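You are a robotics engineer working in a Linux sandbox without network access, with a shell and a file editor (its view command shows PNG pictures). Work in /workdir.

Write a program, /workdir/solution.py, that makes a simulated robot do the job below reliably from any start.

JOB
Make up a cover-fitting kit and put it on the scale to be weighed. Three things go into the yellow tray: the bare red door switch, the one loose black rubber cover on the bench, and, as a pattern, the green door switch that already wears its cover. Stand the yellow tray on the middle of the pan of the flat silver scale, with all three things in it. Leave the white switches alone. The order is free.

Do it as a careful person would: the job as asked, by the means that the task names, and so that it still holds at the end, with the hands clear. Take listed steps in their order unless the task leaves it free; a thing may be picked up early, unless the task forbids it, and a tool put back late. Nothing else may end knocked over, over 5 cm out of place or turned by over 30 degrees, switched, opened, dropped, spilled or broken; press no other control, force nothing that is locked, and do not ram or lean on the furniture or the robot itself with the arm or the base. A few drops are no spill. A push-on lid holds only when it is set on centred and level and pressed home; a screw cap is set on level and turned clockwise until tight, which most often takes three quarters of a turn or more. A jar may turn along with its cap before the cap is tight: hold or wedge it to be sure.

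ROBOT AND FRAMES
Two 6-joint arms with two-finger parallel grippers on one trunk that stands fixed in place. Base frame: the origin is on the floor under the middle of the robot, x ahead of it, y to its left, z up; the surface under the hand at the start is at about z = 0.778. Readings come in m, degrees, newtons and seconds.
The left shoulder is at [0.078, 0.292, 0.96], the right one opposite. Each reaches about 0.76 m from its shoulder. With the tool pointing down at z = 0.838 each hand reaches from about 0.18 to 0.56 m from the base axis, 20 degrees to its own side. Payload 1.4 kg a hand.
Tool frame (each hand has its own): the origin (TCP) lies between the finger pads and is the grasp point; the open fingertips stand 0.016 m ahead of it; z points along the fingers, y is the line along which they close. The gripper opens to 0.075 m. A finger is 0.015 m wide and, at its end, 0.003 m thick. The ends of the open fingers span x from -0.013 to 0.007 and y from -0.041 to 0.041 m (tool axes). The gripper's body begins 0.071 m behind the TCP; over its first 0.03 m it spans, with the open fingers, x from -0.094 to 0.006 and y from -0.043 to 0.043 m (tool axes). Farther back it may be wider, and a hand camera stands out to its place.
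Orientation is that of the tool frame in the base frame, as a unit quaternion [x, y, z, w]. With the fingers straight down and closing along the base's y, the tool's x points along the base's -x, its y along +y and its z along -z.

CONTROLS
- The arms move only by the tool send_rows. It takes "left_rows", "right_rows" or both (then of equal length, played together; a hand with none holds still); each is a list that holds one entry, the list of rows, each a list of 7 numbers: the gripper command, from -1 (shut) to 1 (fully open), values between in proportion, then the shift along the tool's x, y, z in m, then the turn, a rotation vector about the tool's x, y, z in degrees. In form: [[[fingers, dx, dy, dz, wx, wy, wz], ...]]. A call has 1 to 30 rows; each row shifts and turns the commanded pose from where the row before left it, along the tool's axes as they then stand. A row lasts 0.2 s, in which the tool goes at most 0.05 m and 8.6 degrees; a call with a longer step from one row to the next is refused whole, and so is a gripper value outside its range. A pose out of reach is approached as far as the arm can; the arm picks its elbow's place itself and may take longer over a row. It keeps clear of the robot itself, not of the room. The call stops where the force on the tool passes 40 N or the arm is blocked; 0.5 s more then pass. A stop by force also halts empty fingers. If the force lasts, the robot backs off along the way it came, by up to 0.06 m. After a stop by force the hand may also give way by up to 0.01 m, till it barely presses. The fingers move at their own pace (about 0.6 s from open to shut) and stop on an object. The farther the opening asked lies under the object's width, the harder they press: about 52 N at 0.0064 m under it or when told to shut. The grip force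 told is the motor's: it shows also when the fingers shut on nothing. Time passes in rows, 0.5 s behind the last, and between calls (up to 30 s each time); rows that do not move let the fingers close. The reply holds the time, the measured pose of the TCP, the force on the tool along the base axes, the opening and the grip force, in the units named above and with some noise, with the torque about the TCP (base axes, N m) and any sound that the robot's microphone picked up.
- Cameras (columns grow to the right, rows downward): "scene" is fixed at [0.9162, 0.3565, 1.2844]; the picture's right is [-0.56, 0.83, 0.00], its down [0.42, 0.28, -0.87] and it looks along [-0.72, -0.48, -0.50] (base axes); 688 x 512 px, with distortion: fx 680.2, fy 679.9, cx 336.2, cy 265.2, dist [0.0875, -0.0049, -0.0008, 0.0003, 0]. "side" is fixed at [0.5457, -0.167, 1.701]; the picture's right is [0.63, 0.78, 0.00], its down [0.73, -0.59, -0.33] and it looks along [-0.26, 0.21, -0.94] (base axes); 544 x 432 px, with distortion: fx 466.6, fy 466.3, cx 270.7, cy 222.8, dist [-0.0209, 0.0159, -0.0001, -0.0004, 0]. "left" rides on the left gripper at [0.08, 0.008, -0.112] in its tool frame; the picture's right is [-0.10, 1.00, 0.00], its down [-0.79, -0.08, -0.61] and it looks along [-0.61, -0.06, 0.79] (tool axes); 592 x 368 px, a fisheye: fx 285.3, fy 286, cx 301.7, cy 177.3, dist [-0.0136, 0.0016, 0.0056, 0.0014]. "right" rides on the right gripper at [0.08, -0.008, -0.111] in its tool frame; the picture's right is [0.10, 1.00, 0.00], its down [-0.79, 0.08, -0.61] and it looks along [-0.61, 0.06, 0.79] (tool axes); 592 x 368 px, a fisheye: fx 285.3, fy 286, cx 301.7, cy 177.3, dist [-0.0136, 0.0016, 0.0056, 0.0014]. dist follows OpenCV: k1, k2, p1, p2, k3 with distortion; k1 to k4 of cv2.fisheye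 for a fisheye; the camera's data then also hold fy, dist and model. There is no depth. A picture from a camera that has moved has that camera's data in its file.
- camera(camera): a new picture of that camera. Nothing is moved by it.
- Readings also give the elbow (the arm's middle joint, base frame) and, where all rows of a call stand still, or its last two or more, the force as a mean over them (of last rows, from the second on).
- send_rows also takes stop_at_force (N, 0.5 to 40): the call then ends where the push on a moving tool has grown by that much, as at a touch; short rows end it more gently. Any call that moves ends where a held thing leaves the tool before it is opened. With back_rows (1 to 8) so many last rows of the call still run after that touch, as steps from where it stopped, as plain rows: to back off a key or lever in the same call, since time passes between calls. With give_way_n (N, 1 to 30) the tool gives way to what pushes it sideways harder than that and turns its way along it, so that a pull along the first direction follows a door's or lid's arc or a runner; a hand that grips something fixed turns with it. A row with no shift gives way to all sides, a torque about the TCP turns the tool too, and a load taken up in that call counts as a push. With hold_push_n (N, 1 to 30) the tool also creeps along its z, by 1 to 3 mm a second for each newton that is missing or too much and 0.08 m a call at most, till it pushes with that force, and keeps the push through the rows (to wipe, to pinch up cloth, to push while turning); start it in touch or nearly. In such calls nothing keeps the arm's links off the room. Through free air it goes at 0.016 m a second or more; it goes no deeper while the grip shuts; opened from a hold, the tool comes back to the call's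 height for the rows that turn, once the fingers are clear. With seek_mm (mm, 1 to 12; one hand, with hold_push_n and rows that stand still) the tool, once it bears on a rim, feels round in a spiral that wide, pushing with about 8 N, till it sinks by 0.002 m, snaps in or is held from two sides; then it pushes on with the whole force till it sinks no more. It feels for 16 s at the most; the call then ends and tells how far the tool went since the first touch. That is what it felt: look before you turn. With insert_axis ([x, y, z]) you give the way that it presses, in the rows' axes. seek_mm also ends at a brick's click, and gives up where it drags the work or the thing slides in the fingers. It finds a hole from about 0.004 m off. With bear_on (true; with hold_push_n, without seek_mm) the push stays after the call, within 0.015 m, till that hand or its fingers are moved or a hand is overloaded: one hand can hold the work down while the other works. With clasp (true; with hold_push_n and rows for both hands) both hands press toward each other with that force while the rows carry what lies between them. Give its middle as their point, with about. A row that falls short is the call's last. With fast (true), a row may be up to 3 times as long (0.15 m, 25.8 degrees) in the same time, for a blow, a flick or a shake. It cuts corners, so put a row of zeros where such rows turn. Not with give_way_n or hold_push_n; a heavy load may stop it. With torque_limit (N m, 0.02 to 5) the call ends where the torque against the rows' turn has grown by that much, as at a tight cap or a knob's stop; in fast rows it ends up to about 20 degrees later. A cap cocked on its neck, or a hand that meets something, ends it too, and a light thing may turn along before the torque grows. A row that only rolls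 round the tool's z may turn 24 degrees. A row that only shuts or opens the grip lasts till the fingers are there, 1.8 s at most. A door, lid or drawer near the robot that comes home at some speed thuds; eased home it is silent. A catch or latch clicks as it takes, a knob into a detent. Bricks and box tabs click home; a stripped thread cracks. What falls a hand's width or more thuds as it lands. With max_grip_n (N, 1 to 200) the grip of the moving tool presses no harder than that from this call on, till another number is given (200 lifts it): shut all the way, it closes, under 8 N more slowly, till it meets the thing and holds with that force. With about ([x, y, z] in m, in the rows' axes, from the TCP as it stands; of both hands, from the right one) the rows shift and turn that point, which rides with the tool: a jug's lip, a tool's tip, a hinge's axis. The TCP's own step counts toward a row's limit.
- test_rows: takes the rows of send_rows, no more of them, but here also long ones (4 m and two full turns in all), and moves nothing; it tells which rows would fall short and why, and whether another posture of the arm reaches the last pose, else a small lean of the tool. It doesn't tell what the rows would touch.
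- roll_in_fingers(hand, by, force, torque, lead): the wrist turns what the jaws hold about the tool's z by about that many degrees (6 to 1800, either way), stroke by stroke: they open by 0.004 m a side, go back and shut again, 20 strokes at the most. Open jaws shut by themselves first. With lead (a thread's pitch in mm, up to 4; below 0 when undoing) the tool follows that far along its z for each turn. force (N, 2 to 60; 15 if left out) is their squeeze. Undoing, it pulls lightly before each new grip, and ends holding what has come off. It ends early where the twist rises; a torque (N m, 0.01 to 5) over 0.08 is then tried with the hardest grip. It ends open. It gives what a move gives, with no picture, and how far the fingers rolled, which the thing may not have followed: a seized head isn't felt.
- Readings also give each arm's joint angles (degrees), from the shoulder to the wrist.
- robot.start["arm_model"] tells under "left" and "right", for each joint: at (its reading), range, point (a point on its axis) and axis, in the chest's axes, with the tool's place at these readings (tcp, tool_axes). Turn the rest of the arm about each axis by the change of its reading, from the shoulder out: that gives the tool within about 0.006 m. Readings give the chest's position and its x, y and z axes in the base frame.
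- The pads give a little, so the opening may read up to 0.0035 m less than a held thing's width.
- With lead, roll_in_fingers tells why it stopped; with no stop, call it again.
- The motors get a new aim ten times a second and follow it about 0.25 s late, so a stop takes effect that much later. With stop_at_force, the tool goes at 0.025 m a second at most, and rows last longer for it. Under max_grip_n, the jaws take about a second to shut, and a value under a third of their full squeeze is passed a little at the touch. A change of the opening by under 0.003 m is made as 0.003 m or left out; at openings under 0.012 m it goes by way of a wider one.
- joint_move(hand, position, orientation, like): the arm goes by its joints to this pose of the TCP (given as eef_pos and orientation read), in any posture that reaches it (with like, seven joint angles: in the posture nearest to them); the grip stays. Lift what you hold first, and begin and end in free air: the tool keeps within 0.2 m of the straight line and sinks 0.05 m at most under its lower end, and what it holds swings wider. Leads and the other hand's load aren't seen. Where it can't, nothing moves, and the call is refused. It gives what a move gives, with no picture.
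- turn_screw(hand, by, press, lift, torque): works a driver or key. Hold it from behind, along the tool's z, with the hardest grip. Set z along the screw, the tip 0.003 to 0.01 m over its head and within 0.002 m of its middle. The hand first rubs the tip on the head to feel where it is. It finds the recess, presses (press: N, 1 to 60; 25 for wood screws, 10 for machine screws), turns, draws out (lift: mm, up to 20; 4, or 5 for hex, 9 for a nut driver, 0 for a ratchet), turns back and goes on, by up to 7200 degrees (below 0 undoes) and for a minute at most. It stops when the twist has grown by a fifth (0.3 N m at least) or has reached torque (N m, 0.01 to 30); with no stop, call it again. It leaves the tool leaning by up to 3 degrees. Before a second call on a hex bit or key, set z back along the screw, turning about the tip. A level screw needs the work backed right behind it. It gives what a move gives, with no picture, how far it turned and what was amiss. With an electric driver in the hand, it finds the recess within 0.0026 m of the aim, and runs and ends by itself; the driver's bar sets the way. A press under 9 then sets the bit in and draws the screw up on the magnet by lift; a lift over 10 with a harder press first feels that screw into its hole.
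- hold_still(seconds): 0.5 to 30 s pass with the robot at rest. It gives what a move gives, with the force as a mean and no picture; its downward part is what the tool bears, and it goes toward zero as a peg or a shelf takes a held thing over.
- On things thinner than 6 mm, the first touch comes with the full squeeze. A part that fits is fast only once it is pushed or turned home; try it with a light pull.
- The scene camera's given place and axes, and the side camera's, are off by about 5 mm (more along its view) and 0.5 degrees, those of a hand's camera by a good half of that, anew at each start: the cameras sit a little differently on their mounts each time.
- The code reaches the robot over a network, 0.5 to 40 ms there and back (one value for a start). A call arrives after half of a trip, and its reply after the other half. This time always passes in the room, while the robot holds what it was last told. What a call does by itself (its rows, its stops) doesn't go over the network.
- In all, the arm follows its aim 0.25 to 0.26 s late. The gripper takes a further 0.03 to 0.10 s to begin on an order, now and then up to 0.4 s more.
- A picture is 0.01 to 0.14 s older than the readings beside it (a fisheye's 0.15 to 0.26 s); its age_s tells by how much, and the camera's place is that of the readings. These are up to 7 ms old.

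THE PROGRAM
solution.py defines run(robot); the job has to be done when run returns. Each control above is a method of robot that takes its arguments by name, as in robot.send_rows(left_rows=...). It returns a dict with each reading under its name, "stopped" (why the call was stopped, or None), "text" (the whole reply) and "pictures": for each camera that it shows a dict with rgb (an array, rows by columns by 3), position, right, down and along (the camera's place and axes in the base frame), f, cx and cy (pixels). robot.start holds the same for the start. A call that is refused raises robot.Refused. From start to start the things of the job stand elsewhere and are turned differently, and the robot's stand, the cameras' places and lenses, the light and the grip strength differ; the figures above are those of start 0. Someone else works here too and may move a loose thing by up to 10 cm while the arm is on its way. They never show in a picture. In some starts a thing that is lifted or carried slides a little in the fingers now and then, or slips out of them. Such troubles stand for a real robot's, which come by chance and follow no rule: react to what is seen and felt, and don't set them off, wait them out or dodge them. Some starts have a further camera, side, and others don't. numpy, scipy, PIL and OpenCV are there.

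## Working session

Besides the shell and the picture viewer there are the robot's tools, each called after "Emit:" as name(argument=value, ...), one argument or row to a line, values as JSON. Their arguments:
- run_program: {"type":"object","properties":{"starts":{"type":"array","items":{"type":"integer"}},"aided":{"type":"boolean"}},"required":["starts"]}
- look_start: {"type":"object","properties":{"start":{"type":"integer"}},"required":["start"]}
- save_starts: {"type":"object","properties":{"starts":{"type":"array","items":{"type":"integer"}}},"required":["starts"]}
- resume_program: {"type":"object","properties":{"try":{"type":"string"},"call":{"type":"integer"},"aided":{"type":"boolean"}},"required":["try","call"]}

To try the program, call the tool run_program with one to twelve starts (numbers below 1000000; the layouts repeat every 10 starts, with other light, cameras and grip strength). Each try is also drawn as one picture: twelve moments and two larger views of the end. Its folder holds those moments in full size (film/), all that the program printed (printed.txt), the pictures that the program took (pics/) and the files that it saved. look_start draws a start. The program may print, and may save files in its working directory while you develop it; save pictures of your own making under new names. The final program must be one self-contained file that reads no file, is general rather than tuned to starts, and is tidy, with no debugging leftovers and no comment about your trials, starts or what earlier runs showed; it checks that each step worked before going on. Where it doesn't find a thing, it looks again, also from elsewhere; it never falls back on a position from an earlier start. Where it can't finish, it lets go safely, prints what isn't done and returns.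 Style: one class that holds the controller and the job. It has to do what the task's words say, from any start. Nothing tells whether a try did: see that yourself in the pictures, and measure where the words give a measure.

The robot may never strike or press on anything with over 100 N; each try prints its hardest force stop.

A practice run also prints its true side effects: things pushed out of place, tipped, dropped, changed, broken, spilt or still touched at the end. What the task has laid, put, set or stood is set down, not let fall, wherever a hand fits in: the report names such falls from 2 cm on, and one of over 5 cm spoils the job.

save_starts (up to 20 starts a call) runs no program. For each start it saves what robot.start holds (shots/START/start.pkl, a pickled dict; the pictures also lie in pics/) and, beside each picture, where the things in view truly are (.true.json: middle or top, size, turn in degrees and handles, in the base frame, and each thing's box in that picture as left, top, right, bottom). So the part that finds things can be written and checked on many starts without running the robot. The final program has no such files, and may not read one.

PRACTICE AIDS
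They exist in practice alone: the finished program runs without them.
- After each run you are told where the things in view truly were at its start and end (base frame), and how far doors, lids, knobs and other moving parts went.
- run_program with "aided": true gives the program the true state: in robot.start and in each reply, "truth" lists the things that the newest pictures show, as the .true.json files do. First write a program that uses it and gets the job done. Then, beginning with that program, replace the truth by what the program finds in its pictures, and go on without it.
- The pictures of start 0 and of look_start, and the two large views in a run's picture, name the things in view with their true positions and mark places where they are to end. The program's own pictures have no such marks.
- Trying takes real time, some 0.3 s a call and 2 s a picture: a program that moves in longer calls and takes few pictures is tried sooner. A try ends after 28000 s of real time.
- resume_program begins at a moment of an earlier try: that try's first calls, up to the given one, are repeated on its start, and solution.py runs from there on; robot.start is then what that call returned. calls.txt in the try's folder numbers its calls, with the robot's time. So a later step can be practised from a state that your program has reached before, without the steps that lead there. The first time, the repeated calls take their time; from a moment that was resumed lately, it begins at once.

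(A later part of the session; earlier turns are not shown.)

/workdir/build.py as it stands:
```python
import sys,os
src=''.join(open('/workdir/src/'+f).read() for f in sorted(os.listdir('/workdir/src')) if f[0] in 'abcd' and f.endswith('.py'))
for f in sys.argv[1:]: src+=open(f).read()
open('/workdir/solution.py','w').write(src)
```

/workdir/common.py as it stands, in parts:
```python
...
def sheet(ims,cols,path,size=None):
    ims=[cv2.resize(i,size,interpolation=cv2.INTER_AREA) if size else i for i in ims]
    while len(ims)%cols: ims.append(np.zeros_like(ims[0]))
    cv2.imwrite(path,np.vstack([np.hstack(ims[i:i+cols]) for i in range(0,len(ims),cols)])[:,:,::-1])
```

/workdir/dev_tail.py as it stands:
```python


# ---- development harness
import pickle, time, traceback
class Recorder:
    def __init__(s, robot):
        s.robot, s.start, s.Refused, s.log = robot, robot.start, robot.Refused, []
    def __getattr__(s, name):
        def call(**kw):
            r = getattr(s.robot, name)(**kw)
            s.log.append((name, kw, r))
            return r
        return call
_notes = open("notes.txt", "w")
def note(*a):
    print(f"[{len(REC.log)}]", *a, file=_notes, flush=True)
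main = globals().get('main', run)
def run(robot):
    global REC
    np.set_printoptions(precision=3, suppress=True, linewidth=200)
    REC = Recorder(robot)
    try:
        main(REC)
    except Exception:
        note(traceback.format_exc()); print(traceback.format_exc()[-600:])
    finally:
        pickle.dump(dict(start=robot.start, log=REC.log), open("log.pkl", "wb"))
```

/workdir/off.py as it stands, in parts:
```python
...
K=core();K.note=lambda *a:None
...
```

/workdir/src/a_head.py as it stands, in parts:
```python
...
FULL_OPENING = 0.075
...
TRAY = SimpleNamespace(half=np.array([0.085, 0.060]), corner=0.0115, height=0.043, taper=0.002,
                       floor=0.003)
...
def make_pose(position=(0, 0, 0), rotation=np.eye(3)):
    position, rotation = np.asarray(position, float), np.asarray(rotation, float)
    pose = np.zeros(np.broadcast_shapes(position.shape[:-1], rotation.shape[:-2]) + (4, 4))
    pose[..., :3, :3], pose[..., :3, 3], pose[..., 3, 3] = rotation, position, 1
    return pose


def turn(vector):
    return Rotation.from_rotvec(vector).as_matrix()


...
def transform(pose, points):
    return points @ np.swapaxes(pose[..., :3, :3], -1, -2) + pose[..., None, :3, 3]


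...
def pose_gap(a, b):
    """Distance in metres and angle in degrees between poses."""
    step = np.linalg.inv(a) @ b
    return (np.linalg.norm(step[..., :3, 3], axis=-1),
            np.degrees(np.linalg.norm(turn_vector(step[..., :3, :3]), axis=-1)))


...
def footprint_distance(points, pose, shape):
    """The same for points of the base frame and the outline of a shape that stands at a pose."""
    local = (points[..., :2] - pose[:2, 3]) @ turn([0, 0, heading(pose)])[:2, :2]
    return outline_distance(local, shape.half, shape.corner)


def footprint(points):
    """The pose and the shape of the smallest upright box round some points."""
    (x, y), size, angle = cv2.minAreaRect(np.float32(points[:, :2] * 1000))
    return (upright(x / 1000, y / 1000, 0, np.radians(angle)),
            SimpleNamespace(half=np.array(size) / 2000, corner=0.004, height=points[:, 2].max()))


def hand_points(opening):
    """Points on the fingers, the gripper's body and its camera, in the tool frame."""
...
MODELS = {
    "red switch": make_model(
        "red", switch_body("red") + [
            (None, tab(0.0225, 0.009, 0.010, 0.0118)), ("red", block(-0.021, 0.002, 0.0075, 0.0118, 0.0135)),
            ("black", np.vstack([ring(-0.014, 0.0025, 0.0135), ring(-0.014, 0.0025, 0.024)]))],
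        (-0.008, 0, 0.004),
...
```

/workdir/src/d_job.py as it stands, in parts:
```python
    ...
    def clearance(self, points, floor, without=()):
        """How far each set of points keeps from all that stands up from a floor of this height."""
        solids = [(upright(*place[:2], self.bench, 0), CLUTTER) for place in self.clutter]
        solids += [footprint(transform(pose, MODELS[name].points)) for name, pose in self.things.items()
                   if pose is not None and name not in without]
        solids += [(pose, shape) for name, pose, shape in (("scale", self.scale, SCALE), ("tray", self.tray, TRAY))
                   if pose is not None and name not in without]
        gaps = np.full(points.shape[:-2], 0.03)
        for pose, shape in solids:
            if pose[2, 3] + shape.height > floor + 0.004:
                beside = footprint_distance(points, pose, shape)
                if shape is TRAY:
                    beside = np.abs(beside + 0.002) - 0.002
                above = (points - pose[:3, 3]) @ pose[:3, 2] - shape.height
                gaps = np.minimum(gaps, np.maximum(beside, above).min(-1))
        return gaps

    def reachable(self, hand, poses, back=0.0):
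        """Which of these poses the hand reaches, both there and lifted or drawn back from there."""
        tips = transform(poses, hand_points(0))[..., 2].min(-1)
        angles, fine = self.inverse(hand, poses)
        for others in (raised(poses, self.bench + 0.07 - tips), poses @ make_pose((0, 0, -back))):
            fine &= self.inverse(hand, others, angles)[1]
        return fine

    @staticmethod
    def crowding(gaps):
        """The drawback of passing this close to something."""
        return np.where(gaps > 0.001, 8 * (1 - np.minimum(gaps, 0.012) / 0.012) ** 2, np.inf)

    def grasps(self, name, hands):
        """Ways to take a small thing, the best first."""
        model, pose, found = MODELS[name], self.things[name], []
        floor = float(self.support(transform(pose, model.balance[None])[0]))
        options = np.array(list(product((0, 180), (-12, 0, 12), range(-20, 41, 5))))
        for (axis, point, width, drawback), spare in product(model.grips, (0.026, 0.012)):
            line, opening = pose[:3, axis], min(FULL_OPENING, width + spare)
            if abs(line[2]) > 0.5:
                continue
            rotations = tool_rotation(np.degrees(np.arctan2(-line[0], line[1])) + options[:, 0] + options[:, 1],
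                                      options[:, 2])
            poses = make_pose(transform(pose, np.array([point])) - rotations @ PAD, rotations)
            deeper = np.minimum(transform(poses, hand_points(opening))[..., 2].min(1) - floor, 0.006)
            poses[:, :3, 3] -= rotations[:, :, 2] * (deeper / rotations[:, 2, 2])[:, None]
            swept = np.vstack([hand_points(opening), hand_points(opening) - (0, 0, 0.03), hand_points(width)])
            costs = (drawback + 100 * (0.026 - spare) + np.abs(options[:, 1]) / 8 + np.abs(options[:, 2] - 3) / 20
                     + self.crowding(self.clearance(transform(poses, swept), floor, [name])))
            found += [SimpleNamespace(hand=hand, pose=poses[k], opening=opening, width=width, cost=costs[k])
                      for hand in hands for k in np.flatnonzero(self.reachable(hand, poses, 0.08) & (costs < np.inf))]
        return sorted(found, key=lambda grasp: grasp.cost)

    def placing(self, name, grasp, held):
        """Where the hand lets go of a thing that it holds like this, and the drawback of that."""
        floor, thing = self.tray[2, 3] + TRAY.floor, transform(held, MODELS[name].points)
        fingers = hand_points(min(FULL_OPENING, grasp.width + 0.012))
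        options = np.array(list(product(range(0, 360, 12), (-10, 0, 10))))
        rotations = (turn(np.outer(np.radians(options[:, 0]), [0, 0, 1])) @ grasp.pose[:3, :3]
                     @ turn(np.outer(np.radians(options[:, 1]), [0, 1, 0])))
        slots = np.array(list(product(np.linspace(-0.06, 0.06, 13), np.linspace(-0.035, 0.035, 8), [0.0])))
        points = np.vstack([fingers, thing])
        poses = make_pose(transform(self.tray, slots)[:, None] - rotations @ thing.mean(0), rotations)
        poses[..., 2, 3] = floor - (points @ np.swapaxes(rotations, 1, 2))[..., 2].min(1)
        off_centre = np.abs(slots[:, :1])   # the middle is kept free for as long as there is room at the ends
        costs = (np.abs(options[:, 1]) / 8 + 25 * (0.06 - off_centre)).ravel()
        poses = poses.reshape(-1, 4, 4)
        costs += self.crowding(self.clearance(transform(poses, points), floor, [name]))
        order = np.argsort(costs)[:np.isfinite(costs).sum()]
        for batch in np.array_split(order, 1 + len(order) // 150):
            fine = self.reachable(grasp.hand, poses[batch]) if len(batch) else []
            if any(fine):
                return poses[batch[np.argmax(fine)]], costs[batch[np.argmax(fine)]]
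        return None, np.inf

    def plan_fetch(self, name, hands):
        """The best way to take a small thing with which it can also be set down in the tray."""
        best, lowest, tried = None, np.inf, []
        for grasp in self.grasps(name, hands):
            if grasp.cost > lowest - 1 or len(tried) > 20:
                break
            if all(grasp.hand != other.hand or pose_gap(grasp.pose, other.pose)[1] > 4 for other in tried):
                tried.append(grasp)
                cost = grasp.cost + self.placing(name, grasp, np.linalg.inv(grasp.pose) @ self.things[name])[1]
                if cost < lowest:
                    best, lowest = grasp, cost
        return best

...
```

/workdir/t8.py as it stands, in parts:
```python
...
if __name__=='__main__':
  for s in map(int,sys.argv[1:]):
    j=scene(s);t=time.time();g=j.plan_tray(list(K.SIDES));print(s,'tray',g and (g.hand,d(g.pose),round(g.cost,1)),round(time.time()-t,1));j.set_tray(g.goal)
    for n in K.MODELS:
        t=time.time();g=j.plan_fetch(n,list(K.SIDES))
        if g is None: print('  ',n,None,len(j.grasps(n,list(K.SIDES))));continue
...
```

```bash
cd /workdir; export OMP_NUM_THREADS=1; python - <<'E'
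s=open('src/d_job.py').read()
a=s.index('    def placing(');b=s.index('    def plan_fetch(')
s=s[:a]+'''    def slots(self, name):
        """Places on the tray's floor, and for each how much of the room for other things it wastes."""
        slots = transform(self.tray, np.array(list(product(
            np.linspace(-0.06, 0.06, 16), np.linspace(-0.036, 0.036, 10), [TRAY.floor]))))
        others = [other for other in MODELS if other != name]
        free = -footprint_distance(slots, self.tray, TRAY)
        for other in filter(self.in_tray, others):
            free = np.minimum(free, footprint_distance(slots, *footprint(
                transform(self.things[other], MODELS[other].points))))
        left = np.clip(np.linalg.norm(slots[:, None] - slots, axis=-1) - 0.024, 0, np.maximum(free, 0))
        room = np.mean(left ** 4, axis=1) ** 0.25 * (not all(map(self.in_tray, others)))
        return slots[free > 0.015], 400 * (room.max() - room[free > 0.015])

    def placing(self, name, grasp, held):
        """Where the hand lets go of a thing that it holds like this, and the drawback of that."""
        thing, (slots, waste) = transform(held, MODELS[name].points), self.slots(name)
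        points = np.vstack([hand_points(min(FULL_OPENING, grasp.width + 0.012)), thing[ConvexHull(thing).vertices]])
        options = np.array(list(product(range(0, 360, 12), (-10, 0, 10))))
        rotations = (turn(np.outer(np.radians(options[:, 0]), [0, 0, 1])) @ grasp.pose[:3, :3]
                     @ turn(np.outer(np.radians(options[:, 1]), [0, 1, 0])))
        heights = rotations[:, 2] @ points.T
        poses = make_pose(slots[:, None] - rotations @ (thing.min(0) + thing.max(0)) / 2, rotations)
        poses[..., 2, 3] = slots[:, 2:] - heights.min(1)
        poses = poses.reshape(-1, 4, 4)
        low = (heights - heights.min(1, keepdims=True)).min(0) < TRAY.height + 0.012
        costs = (np.abs(options[:, 1]) / 10 + waste[:, None]).ravel() + self.crowding(
            self.clearance(transform(poses, points[low]), self.tray[2, 3] + TRAY.floor, [name]), 0.009)
        order = np.argsort(costs)[:np.isfinite(costs).sum()]
        for batch in np.array_split(order, 1 + len(order) // 150):
            fine = self.reachable(grasp.hand, poses[batch]) if len(batch) else []
            if any(fine):
                return poses[batch[np.argmax(fine)]], costs[batch[np.argmax(fine)]]
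        return None, np.inf

'''+s[b:]
s=s.replace('''    def crowding(gaps):
        """The drawback of passing this close to something."""
        return np.where(gaps > 0.001, 8 * (1 - np.minimum(gaps, 0.012) / 0.012) ** 2, np.inf)''','''    def crowding(gaps, wanted=0.012):
        """The drawback of passing this close to something."""
        return np.where(gaps > 0.001, 10 * (1 - np.minimum(gaps / wanted, 1)) ** 2, np.inf)''')
s=s.replace('''        for grasp in self.grasps(name, hands):
            if grasp.cost > lowest - 1 or len(tried) > 20:
                break
            if all(grasp.hand != other.hand or pose_gap(grasp.pose, other.pose)[1] > 4 for other in tried):''','''        for grasp in self.grasps(name, hands):
            if grasp.cost > lowest - 1 or len(tried) > (24 if best is None else 7):
                break
            if all(grasp.hand != other.hand or pose_gap(grasp.pose, other.pose)[1] > 14 for other in tried):''')
s=s.replace('''        for pose, shape in solids:
            if pose[2, 3] + shape.height > floor + 0.004:''','''        bounds = points[..., :2].reshape(-1, 2).T
        middle, spread = (bounds.max(1) + bounds.min(1)) / 2, np.hypot(*np.ptp(bounds, axis=1)) / 2
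        for pose, shape in solids:
            if pose[2, 3] + shape.height > floor + 0.004 and footprint_distance(middle, pose, shape) < spread:''')
open('src/d_job.py','w').write(s)
s=open('t8.py').read()
s=s.replace("  for s in map(int,sys.argv[1:]):\n","  ims=[]\n  for s in map(int,sys.argv[1:]):\n    im=np.full((330,400,3),255,np.uint8);ims.append(im)\n")
s+='''        px=lambda X:np.int32((K.transform(np.linalg.inv(j.tray),X))[:,:2]*2000+(200,165))
        cv2.rectangle(im,(30,45),(370,285),(0,0,0));col={'r':(255,0,0),'g':(0,150,0)}[n[0]] if n[1]!='u' else (0,0,0)
        for c,p in K.MODELS[n].parts: cv2.fillConvexPoly(im,cv2.convexHull(px(K.transform(j.things[n],p))),col)
        H=K.transform(P,K.hand_points(g.width+.012))
        for p,z in zip(px(H),H[:,2]):
            if z<.84: cv2.circle(im,tuple(p),2 if z<.82 else 1,col,-1)
  from common import sheet
  sheet(ims,5,'v/a.png')
'''
open('t8.py','w').write(s)
E
python t8.py 0 1 2 3 4 5 6 7 8 9 | grep -v tray | cut -c1-170
```

```text
   red s r [0.555 0.046 0.794] tilt 40 yaw -0 0.045 1.8 -> [ 0.464 -0.11   0.815] tilt 40 yaw 24 2.2 [-0.037  0.031] 4.5
   green r [0.329 0.086 0.794] tilt 5 yaw -0 0.05 0.1 -> [ 0.415 -0.112  0.815] tilt 5 yaw -0 2.5 [-0.028 -0.021] 5.3
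   rubbe r [0.271 0.055 0.794] tilt 5 yaw 112 0.022 0.1 -> [ 0.454 -0.174  0.815] tilt 5 yaw 112 0.0 [0.027 0.004] 2.7
   red s r [ 0.557 -0.004  0.795] tilt 30 yaw -0 0.045 1.4 -> [ 0.445 -0.149  0.816] tilt 30 yaw 96 2.2 [0.055 0.004] 3.6
   green r [0.329 0.036 0.794] tilt 5 yaw -0 0.05 0.1 -> [ 0.415 -0.21   0.815] tilt 5 yaw -0 5.4 [-0.02   0.021] 8.1
   rubbe r [ 0.291 -0.048  0.795] tilt 20 yaw -4 0.022 0.8 -> [ 0.459 -0.231  0.816] tilt 20 yaw -16 1.1 [-0.044 -0.022] 2.8
   red s l [0.606 0.046 0.795] tilt 35 yaw -0 0.045 1.6 -> [ 0.505 -0.17   0.815] tilt 45 yaw -24 3.6 [0.037 0.023] 2.5
   green r [0.378 0.086 0.795] tilt 10 yaw -0 0.05 0.4 -> [ 0.464 -0.168  0.816] tilt 10 yaw -0 1.7 [ 0.028 -0.021] 4.5
   rubbe r [0.336 0.071 0.794] tilt 5 yaw 76 0.022 0.1 -> [ 0.487 -0.097  0.815] tilt 5 yaw -56 0.0 [-0.044 -0.012] 3.8
   red s r [0.555 0.046 0.794] tilt 40 yaw -0 0.045 1.8 -> [ 0.464 -0.11   0.815] tilt 40 yaw 24 2.2 [ 0.037 -0.031] 4.1
   green r [0.329 0.086 0.794] tilt 5 yaw -0 0.05 0.1 -> [ 0.415 -0.112  0.815] tilt 5 yaw -0 2.5 [0.028 0.021] 4.8
   rubbe r [0.262 0.012 0.794] tilt 5 yaw 100 0.022 0.1 -> [ 0.453 -0.19   0.815] tilt 5 yaw 100 0.0 [-0.043 -0.004] 2.4
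   red s r [0.555 0.046 0.794] tilt 40 yaw -0 0.045 1.8 -> [ 0.464 -0.11   0.815] tilt 40 yaw 24 2.2 [ 0.037 -0.031] 3.7
   green r [0.329 0.086 0.794] tilt 5 yaw -0 0.05 0.1 -> [ 0.415 -0.112  0.815] tilt 5 yaw -0 2.5 [0.028 0.021] 3.9
   rubbe r [ 0.315 -0.003  0.794] tilt 5 yaw 39 0.022 0.1 -> [ 0.453 -0.175  0.815] tilt 5 yaw 99 0.0 [-0.027 -0.004] 2.9
   red s l [0.556 0.096 0.795] tilt 35 yaw -0 0.045 1.6 -> [ 0.445 -0.129  0.816] tilt 35 yaw -96 2.1 [ 0.055 -0.004] 2.4
   green r [0.327 0.136 0.795] tilt 15 yaw -0 0.05 0.6 -> [ 0.413 -0.078  0.816] tilt 15 yaw -0 5.6 [-0.012 -0.021] 5.0
   rubbe r [0.298 0.022 0.795] tilt 20 yaw -5 0.022 1.1 -> [ 0.465 -0.051  0.82 ] tilt 30 yaw 55 1.3 [-0.043  0.019] 1.8
   red s r [0.555 0.046 0.794] tilt 40 yaw -0 0.045 1.8 -> [ 0.464 -0.11   0.815] tilt 40 yaw 24 2.2 [-0.037  0.031] 3.0
   green r [0.329 0.086 0.794] tilt 5 yaw -0 0.05 0.1 -> [ 0.415 -0.112  0.815] tilt 5 yaw -0 2.5 [-0.028 -0.021] 3.6
   rubbe r [0.298 0.15  0.795] tilt 15 yaw 106 0.022 0.6 -> [ 0.446 -0.184  0.816] tilt 15 yaw 106 0.0 [ 0.035 -0.004] 1.8
   red s r [0.555 0.046 0.794] tilt 40 yaw -0 0.045 1.8 -> [ 0.464 -0.11   0.815] tilt 40 yaw 24 2.2 [-0.037  0.031] 3.0
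   green r [0.329 0.086 0.794] tilt 5 yaw -0 0.05 0.1 -> [ 0.415 -0.112  0.815] tilt 5 yaw -0 2.5 [-0.028 -0.021] 3.5
   rubbe r [ 0.236 -0.074  0.794] tilt 5 yaw 56 0.022 0.1 -> [ 0.459 -0.175  0.815] tilt 5 yaw 116 0.0 [0.036 0.012] 1.8
   red s r [0.555 0.046 0.794] tilt 40 yaw -0 0.045 1.8 -> [ 0.464 -0.11   0.815] tilt 40 yaw 24 2.2 [-0.037  0.031] 2.9
   green r [0.329 0.086 0.794] tilt 5 yaw -0 0.05 0.1 -> [ 0.415 -0.112  0.815] tilt 5 yaw -0 2.5 [-0.028 -0.021] 3.6
   rubbe r [0.278 0.1   0.794] tilt 5 yaw 62 0.022 0.1 -> [ 0.421 -0.176  0.815] tilt 5 yaw 2 0.0 [ 0.036 -0.019] 2.7
   red s l [0.606 0.046 0.795] tilt 35 yaw -0 0.045 1.6 -> [ 0.505 -0.17   0.815] tilt 45 yaw -24 3.6 [-0.037 -0.023] 1.8
   green r [0.378 0.086 0.795] tilt 10 yaw -0 0.05 0.4 -> [ 0.464 -0.168  0.816] tilt 10 yaw -0 1.7 [-0.028  0.021] 3.0
   rubbe r [ 0.292 -0.058  0.794] tilt 5 yaw 86 0.022 0.1 -> [ 0.494 -0.105  0.815] tilt 5 yaw -82 0.0 [0.036 0.004] 1.8
```

View /workdir/v/a.png

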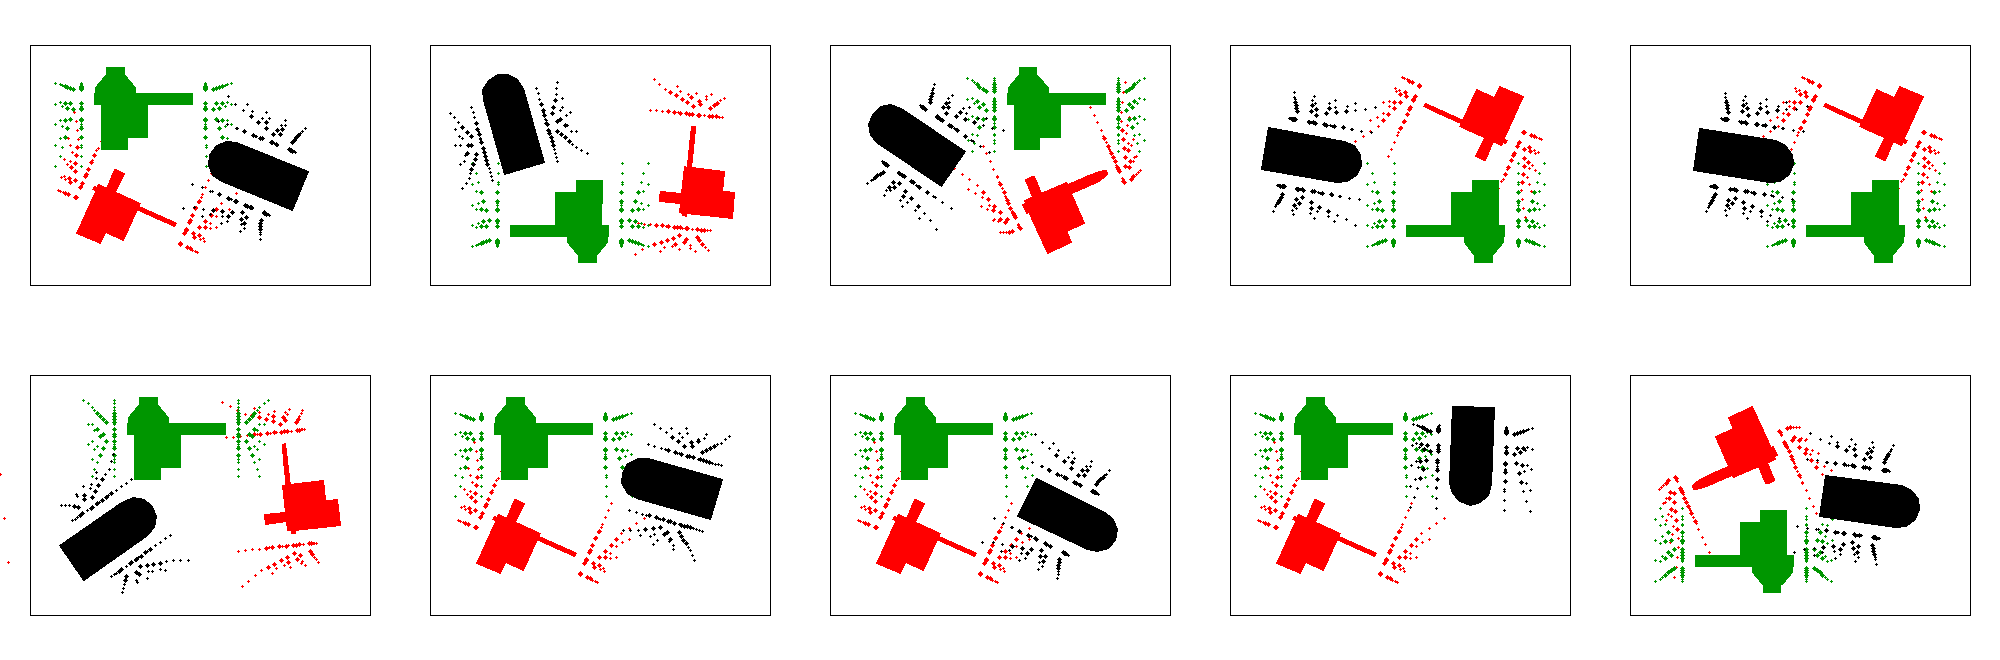

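```bash
cd /workdir; export OMP_NUM_THREADS=1; python - <<'E'
s=open('src/d_job.py').read()
s=s.replace("400 * (room.max()","200 * (room.max()")
s=s.replace("np.abs(options[:, 2] - 3) / 20\n","((options[:, 2] - 5) / 18) ** 2\n")
s=s.replace("costs = (np.abs(options[:, 1]) / 10 + waste[:, None]).ravel()","costs = (np.abs(options[:, 1]) / 10 + 3 * (rotations[:, 2, 2] > -0.76) + waste[:, None]).ravel()")
open('src/d_job.py','w').write(s)
E
python t8.py 0 1 2 5 | cut -c1-170; python build.py dev_tail.py
```

```text
0 tray ('right', '[ 0.451 -0.008  0.814] tilt 5 yaw -2', np.float64(0.4)) 0.7
   red s l [0.558 0.046 0.795] tilt 25 yaw -0 0.045 1.2 -> [ 0.451 -0.094  0.816] tilt 25 yaw -84 1.6 [-0.032  0.004] 1.6
   green r [0.329 0.086 0.794] tilt 5 yaw -0 0.05 0.0 -> [ 0.415 -0.168  0.815] tilt 5 yaw -0 2.6 [ 0.028 -0.021] 4.2
   rubbe r [0.272 0.052 0.795] tilt 20 yaw 112 0.022 0.7 -> [ 0.459 -0.177  0.816] tilt 20 yaw 4 2.9 [0.036 0.022] 2.5
1 tray ('right', '[0.464 0.014 0.813] tilt 15 yaw -1', np.float64(1.0)) 0.5
   red s r [ 0.557 -0.004  0.795] tilt 30 yaw -0 0.045 1.9 -> [ 0.451 -0.149  0.816] tilt 30 yaw 84 1.4 [ 0.055 -0.004] 1.7
   green r [0.329 0.036 0.794] tilt 5 yaw -0 0.05 0.0 -> [ 0.415 -0.21   0.815] tilt 5 yaw -0 3.0 [-0.02   0.021] 5.5
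   rubbe r [ 0.291 -0.048  0.795] tilt 20 yaw -4 0.022 0.7 -> [ 0.459 -0.231  0.816] tilt 20 yaw -16 1.1 [-0.044 -0.022] 2.1
2 tray ('right', '[ 0.486 -0.024  0.813] tilt 15 yaw -0', np.float64(1.1)) 0.6
   red s l [0.606 0.046 0.795] tilt 35 yaw -0 0.045 2.8 -> [ 0.499 -0.123  0.816] tilt 35 yaw -24 2.6 [-0.011  0.015] 2.3
   green r [0.378 0.086 0.795] tilt 10 yaw -0 0.05 0.1 -> [ 0.464 -0.112  0.816] tilt 10 yaw -0 1.4 [-0.028 -0.021] 1.6
   rubbe r [0.336 0.071 0.794] tilt 5 yaw 76 0.022 0.0 -> [ 0.502 -0.183  0.815] tilt 5 yaw 76 0.0 [0.044 0.004] 2.4
5 tray ('left', '[0.437 0.194 0.814] tilt 10 yaw -0', np.float64(0.7)) 0.7
   red s l [0.559 0.096 0.795] tilt 20 yaw -0 0.045 0.7 -> [ 0.445 -0.045  0.816] tilt 20 yaw -96 1.6 [-0.032 -0.004] 1.5
   green r [0.327 0.136 0.795] tilt 15 yaw -0 0.05 0.3 -> [ 0.451 -0.095  0.816] tilt 15 yaw -84 3.8 [0.019 0.005] 4.7
   rubbe r [0.301 0.019 0.794] tilt 5 yaw 85 0.05 1.5 -> [ 0.444 -0.153  0.815] tilt 5 yaw 85 2.1 [ 0.059 -0.004] 1.8
```

Emit:
run_program(
  starts=[0],
  aided=true,
)

```text
start 0: the program ran to its end; ended at 493 s after 306 calls; force stops 0; side effects: none; picture: runs/005_start0/film.png
truly, at the start (base frame, m): red master switch middle [0.572, 0.046, 0.788], turned -90.0 degrees; yellow rework tray middle [0.457, 0.075, 0.802], turned -92.0 degrees; new rubber cover middle [0.268, 0.062, 0.786], turned 112.0 degrees; green master switch middle [0.341, 0.086, 0.789], turned -90.0 degrees; parts scale pan top [0.448, -0.14, 0.796], turned -90.0 degrees; parts scale tare button middle [0.344, -0.195, 0.797], slid to -0.0 (shut 0.0, open 0.002); cover's boot middle [0.273, 0.049, 0.796], slid to 0.0 (shut 0.0, open 0.004); rubber cover middle [0.324, 0.086, 0.789], turned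 -90.0 degrees; parts scale middle [0.43, -0.14, 0.787], turned -90.0 degrees; cover's boot middle [0.554, 0.165, 0.791], slid to 0.0 (shut 0.0, open 0.004); rubber cover middle [0.564, 0.151, 0.791], turned -90.0 degrees; covered door switch middle [0.581, 0.151, 0.791], turned -90.0 degrees; switch plunger middle [0.552, 0.06, 0.789], slid to 0.0 (shut 0.0, open 0.001); rubber cover middle [0.609, 0.143, 0.791], turned -90.0 degrees; covered door switch middle [0.626, 0.143, 0.791], turned -90.0 degrees; bare door switch middle [0.554, 0.432, 0.798], turned -52.0 degrees
truly, at the end (base frame, m): red master switch middle [0.474, -0.161, 0.808], turned -96.0 degrees; yellow rework tray middle [0.441, -0.135, 0.818], turned -88.0 degrees; new rubber cover middle [0.436, -0.092, 0.808], turned -80.0 degrees; green master switch middle [0.428, -0.153, 0.811], turned -77.0 degrees; parts scale pan top [0.448, -0.14, 0.796], turned -90.0 degrees; parts scale tare button middle [0.344, -0.195, 0.797], slid to -0.0 (shut 0.0, open 0.002); rubber cover middle [0.412, -0.156, 0.811], turned -77.0 degrees; parts scale middle [0.43, -0.14, 0.787], turned -90.0 degrees; switch plunger middle [0.456, -0.145, 0.809], slid to 0.0 (shut 0.0, open 0.001); bare door switch middle [0.554, 0.432, 0.798], turned -52.0 degrees; cover's boot middle [0.434, -0.078, 0.818], slid to 0.0 (shut 0.0, open 0.004); bare door switch middle [0.575, 0.449, 0.788], turned 169.0 degrees; bare door switch middle [0.599, 0.358, 0.788], turned -33.0 degrees; bare door switch middle [0.598, 0.399, 0.805], turned -63.0 degrees; bare door switch middle [0.587, 0.483, 0.788], turned 75.0 degrees; bare door switch middle [0.622, 0.413, 0.811], turned -64.0 degrees
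truly, parts that move: parts scale tare button slides from 0 (shut) to 2 (open) mm: -0 at the start, -0 to -0 on the way, -0 at the end; cover's boot slides from 0 (shut) to 4 (open) mm: 0 at the start, 0 to 0 on the way, 0 at the end; switch plunger slides from 0 (shut) to 1 (open) mm: 0 at the start, 0 to 0 on the way, 0 at the end; tester's power switch turns from 0 (shut) to 90 (open) degrees: 90 at the start, 90 to 90 on the way, 90 at the end; switch plunger slides from 0 (shut) to 8 (open) mm: 0.1 at the start, 0 to 0.1 on the way, 0.1 at the end; tester's air valve turns from 0 (shut) to 90 (open) degrees: 90 at the start, 90 to 90 on the way, 90 at the end; count reset button slides from 0 (shut) to 4 (open) mm: -0 at the start, -0 to -0 on the way, -0 at the end; start button slides from 0 (shut) to 4 (open) mm: -0 at the start, -0 to -0 on the way, -0 at the end
Setback with the red switch: the red switch did not get down to the tray's floor.
Setback with the red switch: the fingers met something on their way down to the red switch.
Setback with the red switch: the fingers met something on their way down to the red switch.
The tray stands on the middle of the pan with all three things in it.
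```

```bash
cd /workdir; cat > nt.sh <<'E'
#!/bin/bash
# compact notes of a run
f=$(ls -d /workdir/runs/$1* | tail -1)
sed -e 's/array(//g; s/np.float64(\([^)]*\))/\1/g; s/\])/]/g; s/  */ /g; s/\([0-9]\.[0-9]\{4\}\)[0-9]*/\1/g' $f/notes.txt | cut -c1-${2:-260}
E
chmod +x nt.sh; ./nt.sh 005 | grep -v ' fit '
```

```text
[34] calibration [0.458 0.076 0.774] [0, 2, 3, 4, 5, 6, 7, 8, 9, 10, 11, 12, 13, 14, 15] 0.5655
[34] stock ('tray', ([0.46 , 0.078, 0.779], 88, 0.2)) ('scale', ([ 0.432, -0.138, 0.778], 0, 0.0)) ('red switch', ([0.575, 0.048, 0.786], -90, 86.3)) ('green switch', ([0.342, 0.088, 0.787], -89, 82.4)) ('rubber cover', ([0.269, 0.064, 0.785], 113, 0.0))
[34] grasp tray right [ 0.453 -0.006 0.814] [ 0.171 -0.009 -0.985] [ 0.041 0.999 -0.002] 0.7
[37] moved 0.0018
[40] moved 0.0026
[43] left 0.0009 [0.002 0.002 0.001] [-0.8, -0.1, 0.7]
[44] shut 0.0023
[47] in hand ([-0. , 0. , -0.001], [ 2.147, -1.012, -2.558])
[53] in hand ([-0.001, -0. , 0.001], [-0.994, 0.6 , 0.785])
[55] left 0.0009 [-3.0, 0.3, 2.2]
[64] stock ('tray', ([ 0.448, -0.134, 0.794], 91, 0.3)) ('scale', ([ 0.432, -0.139, 0.778], 0, 0.0)) ('red switch', ([0.575, 0.048, 0.786], -90, 86.3)) ('green switch', ([0.342, 0.088, 0.787], -89, 82.4)) ('rubber cover', ([0.269, 0.064, 0.785], 113, 0.0))
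[64] grasp red switch left [0.561 0.048 0.795] [ 0.423 0.003 -0.906] [-0.007 1. 0. ] 1.2
[70] moved 0.0024
[74] moved 0.0019
[75] left 5.3710e-05 [-0.004 0.001 0. ] [-8.2, 3.1, 1.5]
[76] shut 0.0441 17.4
[78] place [ 0.422 -0.113 0.814] [ 0.423 -0.003 -0.906] [ 0.007 1. -0. ]
[80] tray moved 0.0012 0.0441
[82] left 0.0328 [-0.001 0.003 0.033] [-6.4, 9.3, -1.0] 0.0441
[82] Setback with the red switch: the red switch did not get down to the tray's floor.
[121] stock ('tray', ([ 0.447, -0.135, 0.797], 92, 1.1)) ('scale', ([ 0.43 , -0.137, 0.778], 0, 0.0)) ('red switch', ([0.588, 0.074, 0.786], 100, 86.3)) ('green switch', ([0.341, 0.087, 0.787], -89, 82.4)) ('rubber cover', ([0.268, 0.063, 0.785], 113, 0.0))
[121] grasp red switch left [0.588 0.072 0.795] [ 0.531 0.217 -0.819] [-0.378 0.926 0. ] 5.5
[127] moved 0.0692
[127] grasp red switch left [0.576 0.049 0.795] [ 0.544 0.183 -0.819] [-0.319 0.948 0. ] 2.8
[129] moved 0.0024
[134] moved 0.0025
[139] left 0.0261 [-0.014 -0.002 0.026] [-1.8, 1.4, 0.1]
[139] Setback with the red switch: the fingers met something on their way down to the red switch.
[141] grasp green switch right [0.329 0.087 0.794] [ 0.087 0.002 -0.996] [-0.024 1. 0. ] 0.0
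[145] moved 0.0018
[147] moved 0.0008
[149] left 0.0009 [-0.001 0.001 0.001] [-3.5, -4.4, 2.4]
[150] shut 0.0493 20.8
[152] place [ 0.422 -0.156 0.818] [ 0.085 0.019 -0.996] [-0.215 0.977 -0. ]
[154] tray moved 0.0037 0.0493
[158] left -0.0021 [-0.001 -0.001 -0.002] [-2.6, -0.7, 0.8] 0.0493
[167] stock ('tray', ([ 0.448, -0.135, 0.795], 91, 1.8)) ('scale', ([ 0.432, -0.141, 0.778], 0, 0.0)) ('red switch', ([0.59 , 0.055, 0.786], -73, 86.3)) ('green switch', ([ 0.434, -0.153, 0.807], -77, 82.4)) ('rubber cover', ([0.268, 0.063, 0.785], 113, 0.0))
[167] grasp rubber cover right [0.271 0.057 0.794] [-0.034 0.08 -0.996] [-0.919 -0.394 0. ] 0.0
[171] moved 0.0016
[173] moved 0.0022
[177] left 0.0016 [0.001 0.001 0.002] [2.7, 3.0, 5.3]
[178] shut 0.022 20.7
[180] place [ 0.441 -0.085 0.816] [ 0.015 -0.086 -0.996] [0.985 0.172 0. ]
[184] tray moved 0.0010 0.022
[188] left -0.0003 [ 0.001 -0. -0. ] [0.5, 0.6, 2.6] 0.022
[197] stock ('tray', ([ 0.444, -0.135, 0.795], 92, 1.5)) ('scale', ([ 0.432, -0.141, 0.778], 0, 0.0)) ('red switch', ([0.59 , 0.055, 0.786], -73, 86.3)) ('green switch', ([ 0.43 , -0.153, 0.807], -76, 82.4)) ('rubber cover', ([ 0.44 , -0.09 , 0.806], -81, 0.0)
[231] stock ('tray', ([ 0.443, -0.134, 0.797], 92, 1.5)) ('scale', ([ 0.43 , -0.138, 0.778], -1, 0.0)) ('red switch', ([0.591, 0.054, 0.786], -75, 86.3)) ('green switch', ([ 0.43 , -0.153, 0.809], -76, 82.6)) ('rubber cover', ([ 0.439, -0.09 , 0.808], -80, 0.6
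[231] grasp red switch left [0.577 0.05 0.795] [ 0.483 0.129 -0.866] [-0.258 0.966 0. ] 1.9
[235] moved 0.0027
[238] moved 0.0036
[240] left 0.0270 [-0.017 -0.003 0.027] [2.8, -2.6, 0.4]
[240] Setback with the red switch: the fingers met something on their way down to the red switch.
[276] stock ('tray', ([ 0.442, -0.134, 0.797], 92, 1.1)) ('scale', ([ 0.43 , -0.139, 0.778], 0, 0.0)) ('red switch', ([0.591, 0.054, 0.786], -73, 86.3)) ('green switch', ([ 0.429, -0.153, 0.809], -76, 83.0)) ('rubber cover', ([ 0.438, -0.09 , 0.808], -81, 0.7)
[276] grasp red switch right [0.575 0.049 0.794] [ 0.614 0.191 -0.766] [-0.297 0.955 0. ] 3.8
[280] moved 0.0020
[283] moved 0.0018
[286] left 0.0039 [0.003 0.003 0.004] [-2.5, -1.7, -0.3]
[287] shut 0.0441 18.8
[289] place [ 0.461 -0.158 0.82 ] [ 0.638 -0.077 -0.766] [0.12 0.993 0. ]
[292] tray moved 0.0044 0.0441
[295] left 0.0006 [ 0.001 -0.002 0.001] [-0.3, 0.3, 1.6] 0.0441
[304] stock ('tray', ([ 0.444, -0.135, 0.795], 92, 0.7)) ('scale', ([ 0.432, -0.141, 0.778], 0, 0.0)) ('red switch', ([ 0.477, -0.161, 0.806], -96, 86.3)) ('green switch', ([ 0.431, -0.153, 0.807], -77, 82.4)) ('rubber cover', ([ 0.44 , -0.09 , 0.805], -81, 0.
```

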